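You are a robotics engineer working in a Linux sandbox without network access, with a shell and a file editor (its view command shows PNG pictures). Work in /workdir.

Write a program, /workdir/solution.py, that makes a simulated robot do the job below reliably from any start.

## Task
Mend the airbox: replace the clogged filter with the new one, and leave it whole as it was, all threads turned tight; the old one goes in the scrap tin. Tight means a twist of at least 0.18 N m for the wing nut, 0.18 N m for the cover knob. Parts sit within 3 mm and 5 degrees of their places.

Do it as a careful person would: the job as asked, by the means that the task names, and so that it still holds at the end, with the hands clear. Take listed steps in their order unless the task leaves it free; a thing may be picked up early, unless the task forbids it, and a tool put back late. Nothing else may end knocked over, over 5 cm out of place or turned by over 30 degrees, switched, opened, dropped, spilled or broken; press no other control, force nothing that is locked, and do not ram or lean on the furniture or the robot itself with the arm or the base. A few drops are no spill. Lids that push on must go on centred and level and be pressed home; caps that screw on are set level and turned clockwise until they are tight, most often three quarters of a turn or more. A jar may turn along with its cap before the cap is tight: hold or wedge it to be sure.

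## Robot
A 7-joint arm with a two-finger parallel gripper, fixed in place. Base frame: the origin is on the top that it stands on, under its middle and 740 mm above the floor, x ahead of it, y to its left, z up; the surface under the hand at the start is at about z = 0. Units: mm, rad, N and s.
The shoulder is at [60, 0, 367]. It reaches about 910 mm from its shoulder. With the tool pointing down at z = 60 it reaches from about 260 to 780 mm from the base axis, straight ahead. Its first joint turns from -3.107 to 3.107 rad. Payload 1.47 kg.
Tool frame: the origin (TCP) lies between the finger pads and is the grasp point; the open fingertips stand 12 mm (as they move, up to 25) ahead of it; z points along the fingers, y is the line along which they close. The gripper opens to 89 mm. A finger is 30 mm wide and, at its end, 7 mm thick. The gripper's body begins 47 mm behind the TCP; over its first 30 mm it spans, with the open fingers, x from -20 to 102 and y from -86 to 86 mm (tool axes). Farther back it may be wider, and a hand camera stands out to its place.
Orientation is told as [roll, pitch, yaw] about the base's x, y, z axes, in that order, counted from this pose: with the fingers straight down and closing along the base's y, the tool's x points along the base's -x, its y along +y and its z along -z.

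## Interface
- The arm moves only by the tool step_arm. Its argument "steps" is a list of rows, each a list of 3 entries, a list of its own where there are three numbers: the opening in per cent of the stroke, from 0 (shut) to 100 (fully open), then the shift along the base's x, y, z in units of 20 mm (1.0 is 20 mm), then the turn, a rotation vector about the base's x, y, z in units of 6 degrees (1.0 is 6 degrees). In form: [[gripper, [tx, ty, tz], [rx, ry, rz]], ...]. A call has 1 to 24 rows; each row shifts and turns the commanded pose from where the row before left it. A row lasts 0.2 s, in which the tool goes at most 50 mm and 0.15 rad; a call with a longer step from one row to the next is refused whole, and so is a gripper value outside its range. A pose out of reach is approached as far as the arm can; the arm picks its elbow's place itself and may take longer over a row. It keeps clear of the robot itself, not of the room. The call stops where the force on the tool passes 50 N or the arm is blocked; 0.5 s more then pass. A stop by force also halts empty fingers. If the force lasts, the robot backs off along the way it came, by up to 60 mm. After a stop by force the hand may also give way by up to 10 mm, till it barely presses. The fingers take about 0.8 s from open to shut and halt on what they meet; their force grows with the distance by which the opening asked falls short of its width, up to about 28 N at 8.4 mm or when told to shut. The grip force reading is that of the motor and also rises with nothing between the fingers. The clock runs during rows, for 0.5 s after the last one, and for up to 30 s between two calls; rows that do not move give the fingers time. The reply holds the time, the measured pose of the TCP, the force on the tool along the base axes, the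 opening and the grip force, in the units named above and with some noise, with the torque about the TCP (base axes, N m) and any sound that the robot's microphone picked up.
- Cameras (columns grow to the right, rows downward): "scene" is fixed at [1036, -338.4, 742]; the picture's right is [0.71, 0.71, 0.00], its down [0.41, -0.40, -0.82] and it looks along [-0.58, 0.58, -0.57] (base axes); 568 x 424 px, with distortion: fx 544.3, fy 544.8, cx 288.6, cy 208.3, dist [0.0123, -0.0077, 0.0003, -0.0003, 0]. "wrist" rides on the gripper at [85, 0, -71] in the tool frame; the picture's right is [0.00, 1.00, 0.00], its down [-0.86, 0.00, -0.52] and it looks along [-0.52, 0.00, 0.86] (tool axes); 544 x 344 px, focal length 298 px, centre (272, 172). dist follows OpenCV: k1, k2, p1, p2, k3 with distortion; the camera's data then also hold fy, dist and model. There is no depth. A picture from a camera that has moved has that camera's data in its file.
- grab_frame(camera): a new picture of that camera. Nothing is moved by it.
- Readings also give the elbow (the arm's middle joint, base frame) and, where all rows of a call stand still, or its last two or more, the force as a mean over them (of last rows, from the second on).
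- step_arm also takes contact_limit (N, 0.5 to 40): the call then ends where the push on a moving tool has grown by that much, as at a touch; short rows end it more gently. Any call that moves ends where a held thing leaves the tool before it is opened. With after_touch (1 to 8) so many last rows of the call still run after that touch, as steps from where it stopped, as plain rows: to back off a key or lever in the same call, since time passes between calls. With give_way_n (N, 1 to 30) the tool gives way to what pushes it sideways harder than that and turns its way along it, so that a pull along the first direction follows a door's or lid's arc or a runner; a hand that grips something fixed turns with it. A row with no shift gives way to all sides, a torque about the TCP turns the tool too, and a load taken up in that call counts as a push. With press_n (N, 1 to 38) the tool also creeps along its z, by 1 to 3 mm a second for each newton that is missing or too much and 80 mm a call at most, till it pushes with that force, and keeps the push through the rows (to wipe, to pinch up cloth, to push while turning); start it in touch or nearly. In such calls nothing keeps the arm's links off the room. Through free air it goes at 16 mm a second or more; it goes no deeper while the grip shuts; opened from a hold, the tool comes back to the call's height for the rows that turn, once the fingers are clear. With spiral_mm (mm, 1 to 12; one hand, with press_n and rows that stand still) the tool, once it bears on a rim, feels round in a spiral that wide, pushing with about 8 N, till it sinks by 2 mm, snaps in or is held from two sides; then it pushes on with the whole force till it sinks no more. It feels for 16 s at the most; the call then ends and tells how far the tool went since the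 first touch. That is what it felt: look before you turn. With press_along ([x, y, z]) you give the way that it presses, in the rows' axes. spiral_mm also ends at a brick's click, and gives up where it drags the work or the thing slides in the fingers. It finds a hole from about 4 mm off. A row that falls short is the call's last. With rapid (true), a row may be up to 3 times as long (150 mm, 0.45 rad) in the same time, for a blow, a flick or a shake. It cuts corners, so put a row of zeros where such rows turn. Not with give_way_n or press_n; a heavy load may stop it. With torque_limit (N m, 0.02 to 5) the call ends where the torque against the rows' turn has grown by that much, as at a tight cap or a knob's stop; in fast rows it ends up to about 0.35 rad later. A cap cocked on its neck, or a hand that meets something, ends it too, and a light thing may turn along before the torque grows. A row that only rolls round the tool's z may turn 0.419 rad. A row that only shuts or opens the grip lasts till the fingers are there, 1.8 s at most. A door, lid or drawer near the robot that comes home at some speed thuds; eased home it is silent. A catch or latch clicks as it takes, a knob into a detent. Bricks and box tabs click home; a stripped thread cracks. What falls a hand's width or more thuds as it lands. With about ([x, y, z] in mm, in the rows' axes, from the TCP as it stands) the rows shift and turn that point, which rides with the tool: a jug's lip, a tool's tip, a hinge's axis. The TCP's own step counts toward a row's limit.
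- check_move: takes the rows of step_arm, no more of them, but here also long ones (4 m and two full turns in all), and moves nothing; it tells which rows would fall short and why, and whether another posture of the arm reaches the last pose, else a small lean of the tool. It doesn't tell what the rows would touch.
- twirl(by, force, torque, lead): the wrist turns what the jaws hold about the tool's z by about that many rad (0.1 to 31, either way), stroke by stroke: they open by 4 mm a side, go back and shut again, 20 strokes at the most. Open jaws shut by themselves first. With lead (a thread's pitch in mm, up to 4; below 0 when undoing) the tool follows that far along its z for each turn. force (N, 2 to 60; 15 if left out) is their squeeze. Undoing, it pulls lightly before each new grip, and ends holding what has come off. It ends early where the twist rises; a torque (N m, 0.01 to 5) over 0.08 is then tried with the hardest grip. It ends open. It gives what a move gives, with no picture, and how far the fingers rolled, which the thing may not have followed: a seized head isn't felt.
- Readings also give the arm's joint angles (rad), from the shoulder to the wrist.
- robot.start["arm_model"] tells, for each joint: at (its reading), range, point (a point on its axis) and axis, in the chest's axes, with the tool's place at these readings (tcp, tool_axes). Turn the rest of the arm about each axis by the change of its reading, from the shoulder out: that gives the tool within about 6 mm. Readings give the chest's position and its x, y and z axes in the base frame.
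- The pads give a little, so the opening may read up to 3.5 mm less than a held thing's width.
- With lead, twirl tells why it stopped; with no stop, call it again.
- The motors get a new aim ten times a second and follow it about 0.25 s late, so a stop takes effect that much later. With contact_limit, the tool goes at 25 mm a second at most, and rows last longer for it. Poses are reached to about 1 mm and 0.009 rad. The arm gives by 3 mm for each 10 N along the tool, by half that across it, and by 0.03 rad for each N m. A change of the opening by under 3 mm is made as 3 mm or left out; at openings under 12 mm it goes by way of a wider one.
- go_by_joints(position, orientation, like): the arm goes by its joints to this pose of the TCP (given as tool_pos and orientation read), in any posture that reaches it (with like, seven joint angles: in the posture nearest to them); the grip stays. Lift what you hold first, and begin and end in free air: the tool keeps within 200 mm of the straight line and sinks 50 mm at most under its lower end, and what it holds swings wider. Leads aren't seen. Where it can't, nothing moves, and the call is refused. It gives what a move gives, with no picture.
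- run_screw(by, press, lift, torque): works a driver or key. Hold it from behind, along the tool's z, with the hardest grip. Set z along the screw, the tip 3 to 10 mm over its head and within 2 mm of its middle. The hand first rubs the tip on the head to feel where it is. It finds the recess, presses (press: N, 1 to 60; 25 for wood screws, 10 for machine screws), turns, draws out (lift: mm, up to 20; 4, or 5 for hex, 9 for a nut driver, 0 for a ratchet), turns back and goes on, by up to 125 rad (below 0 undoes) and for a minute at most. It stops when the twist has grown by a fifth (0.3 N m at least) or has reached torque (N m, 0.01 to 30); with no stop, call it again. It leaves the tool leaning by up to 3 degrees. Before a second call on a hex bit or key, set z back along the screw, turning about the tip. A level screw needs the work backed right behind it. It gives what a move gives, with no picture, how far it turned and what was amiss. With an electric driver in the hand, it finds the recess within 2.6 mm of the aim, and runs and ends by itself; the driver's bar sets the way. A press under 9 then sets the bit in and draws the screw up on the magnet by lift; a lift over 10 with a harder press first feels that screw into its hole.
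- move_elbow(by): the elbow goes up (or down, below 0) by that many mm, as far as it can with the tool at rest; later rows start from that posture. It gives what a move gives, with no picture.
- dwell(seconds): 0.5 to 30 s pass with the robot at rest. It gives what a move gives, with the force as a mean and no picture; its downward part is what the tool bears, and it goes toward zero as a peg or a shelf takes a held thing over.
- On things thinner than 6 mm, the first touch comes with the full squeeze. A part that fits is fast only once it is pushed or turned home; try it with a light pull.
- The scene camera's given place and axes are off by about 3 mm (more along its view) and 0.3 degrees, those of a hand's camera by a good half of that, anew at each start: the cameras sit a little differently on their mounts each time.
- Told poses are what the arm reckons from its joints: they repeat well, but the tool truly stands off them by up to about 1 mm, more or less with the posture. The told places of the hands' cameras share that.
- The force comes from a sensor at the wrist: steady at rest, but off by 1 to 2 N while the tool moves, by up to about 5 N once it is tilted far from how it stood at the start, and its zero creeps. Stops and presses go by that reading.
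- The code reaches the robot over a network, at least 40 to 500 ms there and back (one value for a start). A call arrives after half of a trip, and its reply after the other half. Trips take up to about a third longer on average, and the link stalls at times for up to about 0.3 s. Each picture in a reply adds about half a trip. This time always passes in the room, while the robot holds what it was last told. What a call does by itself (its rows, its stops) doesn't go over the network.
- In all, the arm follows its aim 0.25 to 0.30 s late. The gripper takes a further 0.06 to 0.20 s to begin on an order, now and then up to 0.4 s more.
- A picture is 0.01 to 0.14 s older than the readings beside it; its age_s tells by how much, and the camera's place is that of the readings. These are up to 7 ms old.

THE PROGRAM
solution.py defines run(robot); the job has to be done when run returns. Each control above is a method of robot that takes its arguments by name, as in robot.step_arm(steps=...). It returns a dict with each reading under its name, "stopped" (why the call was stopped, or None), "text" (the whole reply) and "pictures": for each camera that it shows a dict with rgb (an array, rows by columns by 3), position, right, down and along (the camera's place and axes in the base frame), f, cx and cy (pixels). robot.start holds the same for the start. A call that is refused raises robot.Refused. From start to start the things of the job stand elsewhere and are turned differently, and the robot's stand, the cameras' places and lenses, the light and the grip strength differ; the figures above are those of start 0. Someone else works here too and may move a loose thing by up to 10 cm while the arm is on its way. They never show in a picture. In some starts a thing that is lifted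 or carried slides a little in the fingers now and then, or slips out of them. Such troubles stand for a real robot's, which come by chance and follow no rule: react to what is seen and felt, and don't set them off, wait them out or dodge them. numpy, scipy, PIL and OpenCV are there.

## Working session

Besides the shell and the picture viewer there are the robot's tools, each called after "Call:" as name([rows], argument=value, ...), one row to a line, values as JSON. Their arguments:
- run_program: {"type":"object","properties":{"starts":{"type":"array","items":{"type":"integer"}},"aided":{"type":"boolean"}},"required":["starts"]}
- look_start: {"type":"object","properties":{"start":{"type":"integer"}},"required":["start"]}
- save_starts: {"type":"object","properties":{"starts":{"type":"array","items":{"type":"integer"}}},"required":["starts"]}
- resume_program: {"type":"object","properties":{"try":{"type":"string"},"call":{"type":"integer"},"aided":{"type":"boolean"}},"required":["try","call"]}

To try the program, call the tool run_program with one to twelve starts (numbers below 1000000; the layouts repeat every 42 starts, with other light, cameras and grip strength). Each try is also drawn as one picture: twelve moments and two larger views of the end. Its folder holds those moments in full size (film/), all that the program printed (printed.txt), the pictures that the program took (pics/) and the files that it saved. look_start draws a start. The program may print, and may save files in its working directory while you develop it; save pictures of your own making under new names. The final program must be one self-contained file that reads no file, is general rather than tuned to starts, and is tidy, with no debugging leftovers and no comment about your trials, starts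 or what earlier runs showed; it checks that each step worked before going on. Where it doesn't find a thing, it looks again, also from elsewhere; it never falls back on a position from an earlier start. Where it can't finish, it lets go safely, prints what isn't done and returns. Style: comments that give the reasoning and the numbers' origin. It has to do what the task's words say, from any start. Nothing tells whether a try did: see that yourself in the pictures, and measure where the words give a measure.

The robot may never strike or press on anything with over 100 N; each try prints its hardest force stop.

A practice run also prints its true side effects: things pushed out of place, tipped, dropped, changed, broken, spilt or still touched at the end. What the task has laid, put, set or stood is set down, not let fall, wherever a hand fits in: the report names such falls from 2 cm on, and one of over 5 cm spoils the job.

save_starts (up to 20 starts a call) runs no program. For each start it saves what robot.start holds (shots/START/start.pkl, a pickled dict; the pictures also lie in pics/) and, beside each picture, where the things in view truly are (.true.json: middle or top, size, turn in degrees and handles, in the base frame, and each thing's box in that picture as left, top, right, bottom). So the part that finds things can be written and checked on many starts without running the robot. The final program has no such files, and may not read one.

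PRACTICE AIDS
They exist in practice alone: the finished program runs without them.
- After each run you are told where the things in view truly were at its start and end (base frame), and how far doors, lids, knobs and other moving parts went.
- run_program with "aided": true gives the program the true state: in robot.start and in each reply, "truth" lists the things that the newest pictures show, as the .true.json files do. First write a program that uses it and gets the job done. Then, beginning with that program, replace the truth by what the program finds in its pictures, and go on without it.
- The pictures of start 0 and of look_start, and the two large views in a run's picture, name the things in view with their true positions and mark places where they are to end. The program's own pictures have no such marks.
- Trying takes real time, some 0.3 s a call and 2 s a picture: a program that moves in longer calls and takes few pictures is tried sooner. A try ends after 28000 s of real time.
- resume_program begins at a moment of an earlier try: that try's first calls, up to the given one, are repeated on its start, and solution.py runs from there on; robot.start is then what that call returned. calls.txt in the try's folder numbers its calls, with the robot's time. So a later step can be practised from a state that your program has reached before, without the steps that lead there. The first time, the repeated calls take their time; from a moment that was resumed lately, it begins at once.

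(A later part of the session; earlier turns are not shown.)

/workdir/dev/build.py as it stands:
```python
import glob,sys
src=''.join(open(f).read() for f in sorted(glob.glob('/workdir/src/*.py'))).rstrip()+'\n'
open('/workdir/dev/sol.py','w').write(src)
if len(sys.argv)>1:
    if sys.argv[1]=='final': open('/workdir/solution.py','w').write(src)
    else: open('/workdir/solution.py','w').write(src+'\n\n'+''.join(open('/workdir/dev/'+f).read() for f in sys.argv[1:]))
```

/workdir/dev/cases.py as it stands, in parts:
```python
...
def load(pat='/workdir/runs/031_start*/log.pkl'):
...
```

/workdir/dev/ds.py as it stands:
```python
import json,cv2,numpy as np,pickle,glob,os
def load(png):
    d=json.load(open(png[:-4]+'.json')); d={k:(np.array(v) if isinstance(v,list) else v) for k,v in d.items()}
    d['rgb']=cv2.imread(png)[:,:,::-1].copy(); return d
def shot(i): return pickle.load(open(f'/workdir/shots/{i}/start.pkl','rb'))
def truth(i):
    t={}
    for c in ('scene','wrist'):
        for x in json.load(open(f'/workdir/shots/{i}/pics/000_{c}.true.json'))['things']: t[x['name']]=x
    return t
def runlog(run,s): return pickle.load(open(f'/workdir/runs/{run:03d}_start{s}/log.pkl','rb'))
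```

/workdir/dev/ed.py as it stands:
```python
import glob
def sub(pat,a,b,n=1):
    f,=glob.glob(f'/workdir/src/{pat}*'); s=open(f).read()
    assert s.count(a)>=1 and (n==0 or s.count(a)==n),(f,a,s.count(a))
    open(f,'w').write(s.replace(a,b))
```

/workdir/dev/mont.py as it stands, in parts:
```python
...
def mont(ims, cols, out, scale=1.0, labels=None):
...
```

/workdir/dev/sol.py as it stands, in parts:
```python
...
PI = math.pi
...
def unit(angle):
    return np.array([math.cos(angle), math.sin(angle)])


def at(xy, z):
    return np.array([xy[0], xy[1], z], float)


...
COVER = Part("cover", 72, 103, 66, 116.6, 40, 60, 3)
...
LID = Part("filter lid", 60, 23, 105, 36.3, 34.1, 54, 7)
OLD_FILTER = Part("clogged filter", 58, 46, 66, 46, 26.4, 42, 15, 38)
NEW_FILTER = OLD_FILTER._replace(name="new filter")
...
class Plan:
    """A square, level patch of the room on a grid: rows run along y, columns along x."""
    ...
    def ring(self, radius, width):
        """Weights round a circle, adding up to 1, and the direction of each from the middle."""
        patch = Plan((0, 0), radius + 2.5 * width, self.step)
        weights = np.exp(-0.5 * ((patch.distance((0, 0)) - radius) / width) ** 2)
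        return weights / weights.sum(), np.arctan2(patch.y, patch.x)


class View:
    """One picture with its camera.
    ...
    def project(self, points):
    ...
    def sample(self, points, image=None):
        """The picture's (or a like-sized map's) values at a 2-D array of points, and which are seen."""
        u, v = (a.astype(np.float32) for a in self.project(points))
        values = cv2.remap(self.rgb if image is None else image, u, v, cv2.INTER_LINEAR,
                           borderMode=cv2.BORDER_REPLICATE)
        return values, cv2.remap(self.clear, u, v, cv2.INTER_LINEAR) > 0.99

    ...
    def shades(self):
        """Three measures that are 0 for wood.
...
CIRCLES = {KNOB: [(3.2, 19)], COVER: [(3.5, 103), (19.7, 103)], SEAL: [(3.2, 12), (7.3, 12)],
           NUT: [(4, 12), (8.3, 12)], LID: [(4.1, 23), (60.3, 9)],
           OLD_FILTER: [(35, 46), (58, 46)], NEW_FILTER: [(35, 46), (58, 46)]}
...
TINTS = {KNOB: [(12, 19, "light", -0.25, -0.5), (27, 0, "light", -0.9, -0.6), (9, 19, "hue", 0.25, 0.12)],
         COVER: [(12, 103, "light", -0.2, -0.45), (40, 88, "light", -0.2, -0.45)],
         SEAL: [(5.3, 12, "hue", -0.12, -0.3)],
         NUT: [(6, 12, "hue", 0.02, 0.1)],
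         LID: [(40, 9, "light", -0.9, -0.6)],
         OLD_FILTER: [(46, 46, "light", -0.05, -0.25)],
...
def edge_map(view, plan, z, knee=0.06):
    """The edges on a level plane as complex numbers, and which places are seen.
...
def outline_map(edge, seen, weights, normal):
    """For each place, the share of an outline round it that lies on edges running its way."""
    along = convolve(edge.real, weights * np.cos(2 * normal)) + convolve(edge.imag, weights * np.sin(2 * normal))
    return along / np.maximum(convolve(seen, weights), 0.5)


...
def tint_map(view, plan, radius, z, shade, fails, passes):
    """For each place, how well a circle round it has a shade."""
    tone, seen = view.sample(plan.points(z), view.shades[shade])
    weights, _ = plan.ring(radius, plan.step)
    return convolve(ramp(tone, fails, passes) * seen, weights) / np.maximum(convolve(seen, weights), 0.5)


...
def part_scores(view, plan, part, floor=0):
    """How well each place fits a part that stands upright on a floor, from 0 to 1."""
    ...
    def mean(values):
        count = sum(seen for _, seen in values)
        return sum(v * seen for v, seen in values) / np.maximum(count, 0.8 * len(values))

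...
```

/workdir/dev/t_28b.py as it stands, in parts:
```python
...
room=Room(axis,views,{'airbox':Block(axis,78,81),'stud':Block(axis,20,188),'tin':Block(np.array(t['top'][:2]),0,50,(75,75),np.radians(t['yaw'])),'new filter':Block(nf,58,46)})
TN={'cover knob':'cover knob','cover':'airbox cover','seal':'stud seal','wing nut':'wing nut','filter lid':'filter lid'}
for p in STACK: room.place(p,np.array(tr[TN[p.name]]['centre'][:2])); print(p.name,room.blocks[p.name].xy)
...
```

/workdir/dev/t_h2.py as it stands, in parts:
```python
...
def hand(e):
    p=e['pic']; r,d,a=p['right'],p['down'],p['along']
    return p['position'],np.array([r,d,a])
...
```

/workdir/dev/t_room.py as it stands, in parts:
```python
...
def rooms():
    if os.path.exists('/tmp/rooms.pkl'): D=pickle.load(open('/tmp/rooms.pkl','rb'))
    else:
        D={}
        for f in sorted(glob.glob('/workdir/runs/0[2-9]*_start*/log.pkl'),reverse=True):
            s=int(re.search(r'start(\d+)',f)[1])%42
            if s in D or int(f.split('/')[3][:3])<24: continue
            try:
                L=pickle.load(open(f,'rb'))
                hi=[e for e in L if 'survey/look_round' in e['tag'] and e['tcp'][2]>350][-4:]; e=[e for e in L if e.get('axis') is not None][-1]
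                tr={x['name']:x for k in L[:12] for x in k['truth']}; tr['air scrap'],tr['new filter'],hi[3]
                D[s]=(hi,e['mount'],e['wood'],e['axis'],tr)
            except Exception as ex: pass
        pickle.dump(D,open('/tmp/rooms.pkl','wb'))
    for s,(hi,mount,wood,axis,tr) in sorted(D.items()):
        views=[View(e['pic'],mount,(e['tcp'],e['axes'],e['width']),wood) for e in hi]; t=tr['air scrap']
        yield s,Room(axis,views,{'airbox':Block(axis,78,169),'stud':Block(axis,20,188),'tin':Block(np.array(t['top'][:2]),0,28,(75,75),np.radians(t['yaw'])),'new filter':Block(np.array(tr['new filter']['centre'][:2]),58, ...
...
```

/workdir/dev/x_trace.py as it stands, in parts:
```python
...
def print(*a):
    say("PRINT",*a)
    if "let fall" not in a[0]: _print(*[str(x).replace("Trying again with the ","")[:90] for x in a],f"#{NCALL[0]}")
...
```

```bash
cd /workdir && grep -h "^FALL" runs/035*/log.txt -H | sed 's/runs.035_//; s/.log.txt//' | grep -v "cover" ; cat dev/ml.py; cat dev/mont.py
```

```text
start10:FALL filter lid 140 -> (120, 16, 9) pic 17 #263
start10:FALL clogged filter 57 -> (51, 126, 79) pic 21 #295
start12:FALL filter lid 91 -> (89, 59, 78) pic 17 #266
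start12:FALL clogged filter 110 -> (247, 40, 161) pic 21 #301
start12:FALL new filter 85 -> (260, 23, 180) pic 27 #338
start13:FALL filter lid 42 -> (40, 144, 51) pic 17 #271
start14:FALL filter lid 37 -> (108, 45, 45) pic 24 #333
start14:FALL clogged filter 97 -> (216, 40, 161) pic 28 #367
start14:FALL new filter 35 -> (124, 58, 90) pic 34 #403
start15:FALL filter lid 101 -> (87, 59, 75) pic 17 #269
start15:FALL clogged filter 97 -> (134, 43, 22) pic 21 #301
start15:FALL new filter 94 -> (56, 132, 54) pic 27 #337
start17:FALL filter lid 73 -> (248, 12, 180) pic 17 #269
start17:FALL clogged filter 40 -> (220, 27, 180) pic 21 #300
start17:FALL new filter 68 -> (265, 23, 180) pic 27 #339
start19:FALL filter lid 93 -> (87, 60, 78) pic 17 #266
start19:FALL clogged filter 57 -> (190, 84, 92) pic 21 #292
start19:FALL new filter 86 -> (255, 23, 180) pic 27 #330
start3:FALL filter lid 40 -> (214, 12, 177) pic 17 #267
start3:FALL clogged filter 93 -> (53, 126, 78) pic 21 #299
start4:FALL filter lid 27 -> (230, 12, 180) pic 17 #285
start4:FALL clogged filter 42 -> (224, 27, 180) pic 21 #313
start4:FALL new filter 26 -> (16, 96, 7) pic 27 #352
start6:FALL filter lid 64 -> (259, 12, 180) pic 17 #268
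start6:FALL clogged filter 85 -> (289, 23, 180) pic 21 #300
start6:FALL new filter 60 -> (234, 37, 165) pic 27 #339
start8:FALL filter lid 62 -> (178, 12, 180) pic 17 #273
start8:FALL clogged filter 118 -> (188, 27, 0) pic 21 #304
start8:FALL new filter 58 -> (246, 23, 180) pic 27 #343
start9:FALL filter lid 60 -> (206, 13, 175) pic 17 #271
start9:FALL clogged filter 75 -> (148, 39, 18) pic 21 #299
start9:FALL new filter 56 -> (23, 97, 2) pic 27 #334
import sys; sys.path.insert(0,'/workdir/dev')
from ds import *; from mont import mont
# ml.py run start cols scale idx...
run,s,cols,sc=int(sys.argv[1]),int(sys.argv[2]),int(sys.argv[3]),float(sys.argv[4])
L=runlog(run,s); I=[int(a) for a in sys.argv[5:]]
mont([L[i]['pic']['rgb'][:,:,::-1] for i in I],cols,'/tmp/a.png',sc,[f"{i} {L[i]['tag']}" for i in I])
import cv2, sys, numpy as np
def mont(ims, cols, out, scale=1.0, labels=None):
    h=max(i.shape[0] for i in ims); w=max(i.shape[1] for i in ims)
    rows=(len(ims)+cols-1)//cols
    M=np.zeros((rows*h,cols*w,3),np.uint8)
    for k,i in enumerate(ims):
        r,c=divmod(k,cols)
        i=i.copy()
        if i.ndim==2: i=cv2.cvtColor(i,cv2.COLOR_GRAY2BGR)
        if labels: cv2.putText(i,str(labels[k]),(4,18),0,0.6,(0,255,0),2)
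        M[r*h:r*h+i.shape[0],c*w:c*w+i.shape[1]]=i
    if scale!=1: M=cv2.resize(M,None,fx=scale,fy=scale,interpolation=cv2.INTER_AREA if scale<1 else cv2.INTER_CUBIC)
    cv2.imwrite(out,M)
if __name__=='__main__':
    out=sys.argv[1]; cols=int(sys.argv[2]); sc=float(sys.argv[3])
    fs=sys.argv[4:]
    mont([cv2.imread(f) for f in fs],cols,out,sc,[f.split('/')[-1][:-4] for f in fs])
```

```bash
cd /workdir/dev && cat > t_tip.py <<'E'
import pickle,re,glob,os,numpy as np,cv2
from sol import *
TN={'filter lid':'filter lid','new filter':'new filter','clogged filter':'clogged filter','cover':'airbox cover'}
PARTS={p.name:p for p in (LID,NEW_FILTER,OLD_FILTER,COVER)}
def cases():
    if not os.path.exists('/tmp/tip.pkl'):
        C=[]
        for f in sorted(glob.glob('/workdir/runs/035_start*/log.txt')):
            L=pickle.load(open(f.replace('.txt','.pkl'),'rb'))
            for m in re.finditer(r'^FALL (.*?) \d+ -> \((\d+), (-?\d+), (\d+)\) pic (\d+)',open(f).read(),re.M):
                n=int(m[5]); E=L[n:n+4]; t=[x for e in E for x in e['truth'] if x['name']==TN[m[1]]][-1]
                if int(m[3])>0: C.append((re.search(r'start(\d+)',f)[1],m[1],t,E))
        L=pickle.load(open('/workdir/runs/034_start49/log.pkl','rb')); E=L[20:24]
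        C.append(('49','new filter',[x for x in E[0]['truth'] if x['name']=='new filter'][0],E))
        pickle.dump(C,open('/tmp/tip.pkl','wb'))
    for s,n,t,E in pickle.load(open('/tmp/tip.pkl','rb')):
        yield s,PARTS[n],t,[View(e['pic'],e['mount'],(e['tcp'],e['axes'],e['width']),e['wood']) for e in E],E[0]['axis']
if __name__=='__main__':
    from mont import mont
    ims=[];lab=[]
    for s,p,t,V,axis in cases():
        if p is COVER or min(t['tilt'],180-t['tilt'])<2 and t['centre'][2]<30 and not (p is LID and s=='4'): continue
        c=np.array(t['centre']); uv=[np.array(v.project(c)) for v in V]; i=np.argmin([np.linalg.norm(x-[272,130]) for x in uv])
        im=cv2.getRectSubPix(V[i].rgb.astype(np.uint8),(260,220),tuple(map(float,uv[i])))[:,:,::-1]; ims.append(im); lab.append(f"{s} {p.name[:3]} {t['tilt']} z{c[2]:.0f}")
    mont(ims,6,'/tmp/a.png',1,lab); print(t)
E
python3 t_tip.py
```

```text
{'name': 'new filter', 'centre': [72.0, 423.0, 54.0], 'size': [116.0, 116.0, 46.0], 'yaw': 138.0, 'tilt': 42, 'foot_top_z': [-8.0, 117.0]}
```

View /tmp/a.png

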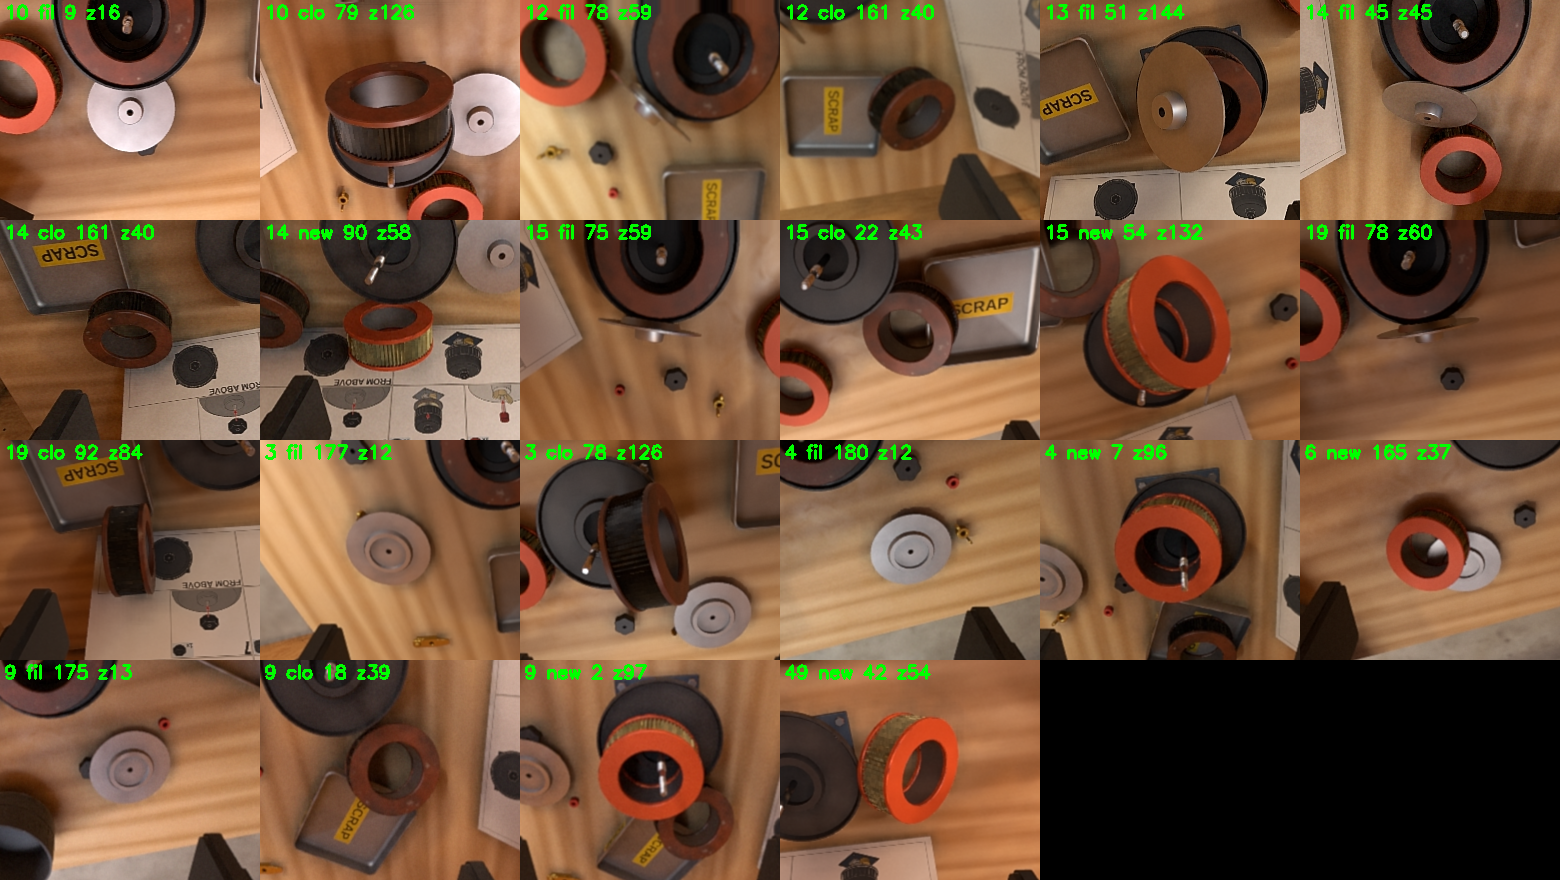

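```bash
cd /workdir/dev && python3 - <<'E'
from ed import sub
sub('20','''    """A square, level patch of the room on a grid: rows run along y, columns along x."""

    def __init__(self, centre, half, step):
        self.centre, self.step = np.array(centre[:2], float), step
''','''    """A square, level patch of the room on a grid: rows run along y, columns along x.

    With `turn`, these are the axes of a tilted frame.
    """

    def __init__(self, centre, half, step, turn=None):
        self.centre, self.step, self.turn = np.array(centre[:2], float), step, turn
''')
sub('20','''        return np.dstack([self.x, self.y, np.full_like(self.x, z)])
''','''        points = np.dstack([self.x, self.y, np.full_like(self.x, z)])
        return points if self.turn is None else points @ self.turn.as_matrix().T
''')
E
python3 build.py; cat > lean.py <<'E'
from sol import *
FACES={LID:[(17,23),(60.3,9)],OLD_FILTER:[(35,46),(58,46)],NEW_FILTER:[(35,46),(58,46)]}
def face_fit(views, part, turn, middle, half, step):
    local = turn.inv().apply(middle)
    plan, normal, score = Plan(local, half, step, turn), turn.apply([0, 0, 1]), 1
    views = [v for v in views if (v.origin - middle) @ normal > 60+part.height]
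    if not views: return 0, middle, turn
    for radius, z in FACES[part]:
        edge, seen = (sum(m) for m in zip(*(edge_map(v, plan, local[2]+z, 0.1/step) for v in views)))
        score = score*np.maximum(outline_map(edge, seen, *plan.ring(radius, 0.7*step)),0)
    for radius, z, *shade in TINTS[part]:
        score = score*np.max([tint_map(v, plan, radius, local[2]+z, *shade) for v in views],axis=0)
    place, best = plan.best(score)
    return best, turn.apply(at(place, local[2])), turn
def lean_of(views, part, xy):
    fits=[]
    for a,b in product(np.arange(-1.4,1.41,0.28),repeat=2):
        if math.hypot(a,b)<1.45:
            turn=Rotation.from_rotvec([a,b,0]); n=turn.apply([0,0,1]); reach=70+200*math.hypot(*n[:2])
            fits.append(max((face_fit(views,part,turn,at(xy,45)+s*n,260,4) for s in np.arange(-reach,reach,14)),key=lambda f:f[0]))
    return sorted(fits,key=lambda f:-f[0])
E
cat > t_lean.py <<'E'
from t_tip import *; from lean import *; import time,sys
cv2.setNumThreads(1)
for s,p,t,V,axis in cases():
    if p is COVER or (s,p.name[:3]) not in [('49','new'),('12','clo'),('14','fil')]: continue
    c=np.array(t['centre']); t0=time.time(); F=lean_of(V,p,V[0].hand[0][:2])
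    print(s,p.name,t['tilt'],round(time.time()-t0),[(round(f[0],2),round(np.linalg.norm(f[1]+f[2].apply([0,0,p.height/2])-c)),round(math.degrees(f[2].magnitude()))) for f in F[:6]],flush=True)
E
timeout 550 python3 t_lean.py
```

```text
12 clogged filter 161 52 [(0.56, 11, 16), (0.36, 7, 16), (0.33, 9, 23), (0.32, 29, 80), (0.32, 7, 23), (0.31, 8, 0)]
14 filter lid 45 54 [(0.32, 259, 66), (0.28, 245, 68), (0.23, 223, 80), (0.22, 95, 51), (0.21, 96, 36), (0.21, 92, 58)]
49 new filter 42 62 [(0.57, 5, 45), (0.44, 4, 36), (0.32, 7, 36), (0.29, 18, 23), (0.24, 16, 0), (0.24, 24, 16)]
```

```bash
cd /workdir/dev && cat > lean.py <<'E'
from sol import *
FACES={LID:[(17,23),(60.3,9)],OLD_FILTER:[(35,46),(58,46)],NEW_FILTER:[(35,46),(58,46)]}
def face_fit(views, part, lean, middle, half, step):
    turn=Rotation.from_rotvec(at(lean,0)); local = turn.inv().apply(middle)
    plan, score = Plan(local, half, step, turn), 1
    views = [v for v in views if turn.inv().apply(v.origin - middle)[2] > 50]
    if not views: return 0, lean, middle
    for radius, z in FACES[part]:
        edge, seen = (sum(m) for m in zip(*(edge_map(v, plan, local[2]+z-part.height, 0.12/step) for v in views)))
        score = score*np.maximum(outline_map(edge, seen, *plan.ring(radius, 0.7*step)),0)
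    for radius, z, *shade in TINTS[part]:
        score = score*np.max([tint_map(v, plan, radius, local[2]+z-part.height, *shade) for v in views],axis=0)
    place, best = plan.best(score)
    return best, lean, turn.apply(at(place, local[2]))
def nrm(lean): return Rotation.from_rotvec(at(lean,0)).apply([0,0,1])
def lean_of(views, part, xy):
    fits=[]
    for lean in map(np.array,product(np.arange(-5,6)*0.3,repeat=2)):
        if np.linalg.norm(lean)<1.55:
            n=nrm(lean); reach=70+190*math.hypot(*n[:2])
            fits.append(max((face_fit(views,part,lean,at(xy,80)+s*n,250,5) for s in np.arange(-reach,reach,16)),key=lambda f:f[0]))
    fits=sorted(fits,key=lambda f:-f[0])[:8]; coarse=fits
    for step in (3,2,1.3):
        fits=[max((face_fit(views,part,lean+0.04*step*d[:2],middle+2*step*d[2]*nrm(lean),75,step) for d in map(np.array,product((-1,0,1),repeat=3))),key=lambda f:f[0]) for _,lean,middle in fits]
    return sorted(fits,key=lambda f:-f[0])
E
cat > t_lean.py <<'E'
from t_tip import *; from lean import *; import time,sys
from multiprocessing import Pool
cv2.setNumThreads(1)
def job(a):
    s,p,t,V,axis=a
    c=np.array(t['centre']); t0=time.time(); F=lean_of(V,p,V[0].hand[0][:2])
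    R=[(round(f[0],2),round(np.linalg.norm(f[2]-nrm(f[1])*p.height/2-c)),round(math.degrees(np.linalg.norm(f[1])))) for f in F]
    print(s,p.name,t['tilt'],f'{time.time()-t0:.0f}s',R[0],'wrong',max([r for r in R if r[1]>15],default=None),flush=True)
Pool(2).map(job,[a for a in cases() if a[1] is not COVER and not(min(a[2]['tilt'],180-a[2]['tilt'])<2 and a[2]['centre'][2]<30 and a[0] not in('4',))],1)
E
OMP_NUM_THREADS=1 OPENBLAS_NUM_THREADS=1 timeout 570 python3 t_lean.py
```

```text
10 filter lid 9 38s (0.15, 143, 40) wrong (0.15, 144, 40)
10 clogged filter 79 40s (0.3, 5, 82) wrong (0.11, 252, 2)
12 filter lid 78 36s (0.15, 268, 44) wrong (0.15, 268, 44)
12 clogged filter 161 40s (0.3, 3, 18) wrong (0.11, 32, 88)
13 filter lid 51 36s (0.18, 221, 40) wrong (0.18, 221, 40)
14 filter lid 45 35s (0.12, 250, 75) wrong (0.12, 250, 75)
14 clogged filter 161 40s (0.44, 4, 18) wrong (0.13, 46, 80)
14 new filter 90 53s (0.26, 5, 93) wrong (0.16, 40, 65)
15 filter lid 75 37s (0.15, 194, 42) wrong (0.15, 194, 42)
15 clogged filter 22 37s (0.36, 2, 23) wrong (0.09, 232, 11)
19 filter lid 78 34s (0.17, 154, 40) wrong (0.17, 154, 41)
15 new filter 54 56s (0.52, 1, 54) wrong (0.12, 41, 87)
19 clogged filter 92 39s (0.16, 2, 90) wrong (0.08, 410, 20)
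3 filter lid 177 38s (0.14, 298, 40) wrong (0.14, 298, 40)
4 filter lid 180 38s (0.17, 325, 39) wrong (0.17, 325, 39)
3 clogged filter 78 41s (0.24, 1, 78) wrong (0.11, 184, 7)
4 clogged filter 180 40s (0.52, 3, 3) wrong None
4 new filter 7 55s (0.74, 1, 7) wrong None
9 filter lid 175 39s (0.15, 277, 47) wrong (0.15, 277, 47)
6 new filter 165 59s (0.65, 5, 16) wrong None
9 clogged filter 18 42s (0.34, 4, 17) wrong None
9 new filter 2 58s (0.71, 2, 3) wrong None
49 new filter 42 57s (0.6, 1, 42) wrong (0.15, 16, 13)
```

```bash
cd /workdir/dev && cat > t_lid.py <<'E'
from t_tip import *; from lean import nrm
for s,p,t,V,axis in cases():
    if p is not LID: continue
    c=np.array(t['centre']); out=[]
    for fl in (0,6,12):
        plan=Plan(c,40,1); S=[part_scores(v,plan,p,fl) for v in V]; out.append([round(float(x.max()),2) for x in S])
    # best over leans, with the ordinary score
    best=(0,)
    for lean in map(np.array,product(np.arange(-9,10)*0.15,repeat=2)):
        if abs(np.linalg.norm(lean)-math.radians(min(t['tilt'],180-t['tilt'])))>0.15: continue
        turn=Rotation.from_rotvec(at(lean,0)); loc=turn.inv().apply(c); plan=Plan(loc,70,1.5,turn)
        vs=[v for v in V if turn.inv().apply(v.origin-c)[2]>50]
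        if vs: best=max(best,(round(float(np.mean([part_scores(v,plan,p,loc[2]-11.5) for v in vs],axis=0).max()),2),len(vs)))
    print(s,t['tilt'],out[0],out[1],'lean',best)
E
python3 t_lid.py
```

```text
10 9 [0.0, 0.0, 0.0, 0.0] [0.0, 0.0, 0.0, 0.0] lean (0.77, 4)
12 78 [0.0, 0.0, 0.0, 0.0] [0.0, 0.0, 0.0, 0.0] lean (0.0, 4)
13 51 [0.0, 0.0, 0.28, 0.0] [0.0, 0.0, 0.27, 0.0] lean (0.5, 4)
14 45 [0.0, 0.0, 0.0, 0.0] [0.0, 0.0, 0.0, 0.0] lean (0.6, 4)
15 75 [0.0, 0.0, 0.0, 0.0] [0.0, 0.0, 0.0, 0.0] lean (0.04, 3)
17 180 [0.0, 0.0, 0.0, 0.0] [0.0, 0.0, 0.0, 0.0] lean (0.37, 4)
19 78 [0.0, 0.0, 0.0, 0.0] [0.0, 0.0, 0.0, 0.0] lean (0.01, 2)
3 177 [0.0, 0.0, 0.0, 0.0] [0.0, 0.0, 0.0, 0.0] lean (0.21, 4)
4 180 [0.0, 0.0, 0.0, 0.0] [0.0, 0.0, 0.0, 0.0] lean (0.29, 4)
6 180 [0.0, 0.0, 0.0, 0.0] [0.0, 0.0, 0.0, 0.0] lean (0.43, 4)
8 180 [0.0, 0.0, 0.0, 0.0] [0.0, 0.0, 0.0, 0.0] lean (0.28, 4)
9 175 [0.0, 0.0, 0.0, 0.0] [0.0, 0.0, 0.0, 0.0] lean (0.13, 4)
```

```bash
cd /workdir/dev && cat > lean.py <<'E'
from sol import *
Lean = namedtuple("Lean", "fit tilt top")
def tilted(tilt): return Rotation.from_rotvec(at(tilt,0))
def nrm(tilt): return tilted(tilt).apply([0,0,1])
def face_fit(views, part, tilt, top, half, step):
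    turn=tilted(tilt); *xy, z = turn.inv().apply(top)
    plan, floor = Plan(xy, half, step, turn), z-part.height
    views = [v for v in views if turn.inv().apply(v.origin - top)[2] > 50]
    if not views: return Lean(0, tilt, top)
    if step<2:
        score=np.mean([part_scores(v,plan,part,floor) for v in views],axis=0)
    else:
        radius,h=CIRCLES[part][-1]
        edge, seen = (sum(m) for m in zip(*(edge_map(v, plan, floor+h, 0.12/step) for v in views)))
        score=np.mean([outline_map(edge, seen, *plan.ring(radius, 0.7*step)) for radius,_ in CIRCLES[part] if radius>10],axis=0)
        radius, h, *shade = TINTS[part][0]
        score = score*np.max([tint_map(v, plan, radius, floor+h, *shade) for v in views],axis=0)
    place, best = plan.best(score)
    return Lean(best, tilt, turn.apply(at(place, z)))
def lean_of(views, part, xy):
    fits=[]
    for tilt in map(np.array,product(np.arange(-5,6)*0.3,repeat=2)):
        if np.linalg.norm(tilt)<1.55:
            n=nrm(tilt); reach=80+190*math.hypot(*n[:2])
            fits.append(max((face_fit(views,part,tilt,at(xy,90)+s*n,250,5) for s in np.arange(-reach,reach,16)),key=lambda f:f[0]))
    fits=sorted(fits,key=lambda f:-f[0])[:12]
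    for step in (3.5,2,1.5):
        fits=[max((face_fit(views,part,tilt+0.035*step*d[:2],top+2*step*d[2]*nrm(tilt),75,step) for d in map(np.array,product((-1,0,1),repeat=3))),key=lambda f:f[0]) for _,tilt,top in fits]
    return sorted(fits,key=lambda f:-f[0])
E
sed -i 's/^Pool(2).*/Pool(2).map(job,[a for a in cases() if a[1] is not COVER and not(a[1] is LID and a[2]["tilt"]>70 and a[0] not in("4","6","19")) and not(a[1] is not LID and min(a[2]["tilt"],180-a[2]["tilt"])<2 and a[2]["centre"][2]<30)],1)/' t_lean.py
OMP_NUM_THREADS=1 OPENBLAS_NUM_THREADS=1 timeout 570 python3 t_lean.py
```

```text
10 filter lid 9 36s (0.01, 147, 10) wrong (0.01, 147, 10)
10 clogged filter 79 42s (1.0, 5, 78) wrong (0.37, 26, 74)
13 filter lid 51 39s (0.0, 190, 34) wrong (0.0, 506, 45)
12 clogged filter 161 45s (0.5, 11, 17) wrong (0.21, 31, 89)
14 filter lid 45 39s (0.0, 112, 11) wrong (0.0, 357, 87)
14 clogged filter 161 44s (0.5, 4, 21) wrong (0.22, 27, 73)
14 new filter 90 44s (0.82, 3, 89) wrong (0.24, 41, 64)
15 clogged filter 22 43s (0.92, 6, 19) wrong (0.12, 230, 12)
19 filter lid 78 38s (0.0, 135, 22) wrong (0.0, 318, 25)
15 new filter 54 45s (1.0, 6, 54) wrong (0.61, 43, 95)
19 clogged filter 92 44s (0.49, 2, 93) wrong (0.23, 238, 65)
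3 clogged filter 78 45s (0.75, 3, 78) wrong (0.1, 211, 63)
4 filter lid 180 40s (0.37, 1, 10) wrong (0.0, 421, 27)
4 new filter 7 48s (1.0, 4, 10) wrong None
6 filter lid 180 39s (0.55, 1, 11) wrong (0.12, 17, 52)
6 new filter 165 47s (0.75, 3, 15) wrong (0.43, 20, 61)
9 clogged filter 18 45s (0.92, 4, 16) wrong (0.04, 365, 22)
9 new filter 2 46s (1.0, 4, 3) wrong None
49 new filter 42 44s (1.0, 4, 42) wrong (0.27, 23, 14)
```

```bash
cd /workdir/dev && cat > t_lid.py <<'E'
from t_tip import *
for s,p,t,V,axis in cases():
    if p is not LID: continue
    c=np.array(t['centre']); out=[]
    for fl in (0,6,12):
        plan=Plan(c,110,1.5); S=[part_scores(v,plan,p,fl) for v in V]; out.append([round(float(x.max()),2) for x in S])
    print(s,t['tilt'],*out)
E
python3 t_lid.py
```

```text
10 9 [0.29, 0.2, 0.4, 0.43] [0.38, 0.29, 0.56, 0.34] [0.41, 0.37, 0.62, 0.29]
12 78 [0.0, 0.0, 0.09, 0.02] [0.0, 0.01, 0.15, 0.02] [0.0, 0.01, 0.16, 0.03]
13 51 [0.0, 0.0, 0.04, 0.0] [0.0, 0.0, 0.09, 0.0] [0.0, 0.0, 0.1, 0.0]
14 45 [0.0, 0.02, 0.01, 0.01] [0.0, 0.02, 0.02, 0.03] [0.0, 0.02, 0.01, 0.02]
15 75 [0.02, 0.1, 0.01, 0.0] [0.01, 0.1, 0.0, 0.0] [0.02, 0.11, 0.01, 0.0]
17 180 [0.0, 0.42, 0.4, 0.47] [0.0, 0.46, 0.39, 0.49] [0.0, 0.49, 0.4, 0.49]
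19 78 [0.0, 0.0, 0.19, 0.0] [0.0, 0.0, 0.2, 0.0] [0.0, 0.0, 0.19, 0.02]
3 177 [0.17, 0.32, 0.0, 0.0] [0.18, 0.36, 0.0, 0.0] [0.21, 0.37, 0.0, 0.0]
4 180 [0.31, 0.34, 0.0, 0.0] [0.33, 0.4, 0.0, 0.0] [0.33, 0.4, 0.0, 0.0]
6 180 [0.0, 0.51, 0.36, 0.47] [0.0, 0.58, 0.45, 0.53] [0.0, 0.65, 0.4, 0.56]
8 180 [0.25, 0.0, 0.42, 0.22] [0.28, 0.0, 0.43, 0.24] [0.35, 0.0, 0.51, 0.24]
9 175 [0.14, 0.27, 0.0, 0.0] [0.14, 0.25, 0.0, 0.0] [0.17, 0.22, 0.0, 0.0]
```

```bash
cd /workdir/dev && cat > t_lid.py <<'E'
from t_tip import *; from lean import *
for s,p,t,V,axis in cases():
    if p is COVER: continue
    c=np.array(t['centre'])
    if min(t['tilt'],180-t['tilt'])>10: continue
    ring=np.array([[at(c[:2]+46*unit(a),c[2]+(23 if p is not LID else -2)) for a in np.arange(24)*PI/12]])
    print(s,p.name[:7],*[(k,[round(float(np.median(v.sample(ring,v.shades[k])[0])),2) for v in V[:3]]) for k in('light','hue','black')])
for s,p,t,V,axis in cases():
    if p is LID and s in('10','13','14'):
        c=np.array(t['centre'])
        F=[face_fit(V,p,tilt,c+11.5*nrm(tilt),250,5) for tilt in map(np.array,product(np.arange(-4,5)*0.3,repeat=2))]
        F=sorted(F,key=lambda f:-f[0])[:4]; print(s,[(round(f.fit,2),f.tilt.round(1).tolist(),round(np.linalg.norm(f.top-c))) for f in F])
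        F=[face_fit(V,p,tilt,c+11.5*nrm(tilt),75,5) for tilt in map(np.array,product(np.arange(-4,5)*0.3,repeat=2))]
        F=sorted(F,key=lambda f:-f[0])[:2]; print('  near',[(round(f.fit,2),f.tilt.round(1).tolist(),round(np.linalg.norm(f.top-c))) for f in F])
E
python3 t_lid.py
```

```text
10 filter  ('light', [-0.26, 0.13, -0.02]) ('hue', [-0.02, 0.03, 0.01]) ('black', [0.66, 0.58, 0.61])
12 new fil ('light', [-0.14, 0.11, -0.04]) ('hue', [-0.02, -0.37, -0.39]) ('black', [0.13, -0.55, -0.56])
17 filter  ('light', [-0.13, 0.46, 0.16]) ('hue', [-0.02, 0.07, 0.04]) ('black', [0.16, 0.49, 0.63])
17 clogged ('light', [-0.69, -0.49, -0.76]) ('hue', [-0.19, -0.0, -0.21]) ('black', [-0.19, 0.56, -0.02])
17 new fil ('light', [-0.03, 0.15, 0.1]) ('hue', [-0.01, -0.35, -0.37]) ('black', [-0.01, -0.55, -0.57])
19 new fil ('light', [-0.06, 0.13, 0.04]) ('hue', [-0.03, -0.36, -0.35]) ('black', [0.1, -0.54, -0.47])
3 filter  ('light', [-0.1, -0.13, 0.25]) ('hue', [-0.04, -0.0, 0.05]) ('black', [0.4, 0.64, 0.58])
4 filter  ('light', [-0.05, 0.05, 0.37]) ('hue', [0.0, 0.04, 0.07]) ('black', [0.61, 0.68, 0.59])
4 clogged ('light', [-0.73, -0.87, -0.73]) ('hue', [-0.18, -0.02, -0.19]) ('black', [-0.27, 0.88, 0.05])
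4 new fil ('light', [-0.02, 0.0, 0.05]) ('hue', [-0.35, -0.35, -0.35]) ('black', [-0.73, -0.37, -0.66])
6 filter  ('light', [0.15, 0.57, 0.35]) ('hue', [-0.01, 0.09, 0.06]) ('black', [0.06, 0.48, 0.55])
6 clogged ('light', [-0.45, 0.16, -0.53]) ('hue', [-0.18, 0.01, -0.19]) ('black', [-0.15, 0.14, -0.04])
8 filter  ('light', [-0.16, 0.11, -0.13]) ('hue', [-0.02, 0.04, 0.02]) ('black', [0.58, 0.62, 0.72])
8 clogged ('light', [-0.74, -0.79, -0.75]) ('hue', [-0.2, -0.18, -0.21]) ('black', [-0.01, 0.47, 0.24])
8 new fil ('light', [0.09, 0.01, -0.03]) ('hue', [-0.36, -0.37, -0.38]) ('black', [-0.86, -0.61, -0.49])
9 filter  ('light', [-0.12, -0.13, -0.02]) ('hue', [-0.05, -0.02, 0.04]) ('black', [0.35, 0.59, 0.72])
9 new fil ('light', [0.15, 0.18, 0.08]) ('hue', [-0.32, -0.35, -0.35]) ('black', [-0.99, -0.83, -0.55])
10 [(0.59, [-0.3, 0.0], 157), (0.59, [-1.2, -1.2], 297), (0.55, [0.0, 0.3], 144), (0.54, [-0.6, 0.0], 151)]
  near [(0.52, [0.0, 0.0], 14), (0.49, [-0.3, -0.3], 11)]
13 [(0.59, [0.0, -0.6], 244), (0.46, [0.3, -0.6], 271), (0.39, [0.3, 0.9], 13), (0.38, [0.3, -0.3], 202)]
  near [(0.39, [0.3, 0.9], 13), (0.3, [0.0, 0.0], 29)]
14 [(0.6, [0.0, 0.0], 106), (0.5, [0.0, -0.6], 121), (0.49, [-0.3, 0.0], 93), (0.48, [0.9, -0.9], 271)]
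  near [(0.46, [-0.6, -0.3], 88), (0.43, [-0.3, 0.0], 88)]
```

```bash
cd /workdir && ls && wc -l src/*
```

```text
__pycache__
dev
pics
runs
shots
solution.py
src
start0
   60 src/10_head.py
   18 src/12_parts.py
  225 src/15_arm.py
  127 src/20_view.py
  158 src/30_find.py
   70 src/35_fallen.py
  161 src/40_room.py
  199 src/50_scout.py
  429 src/60_job.py
 1447 total
```

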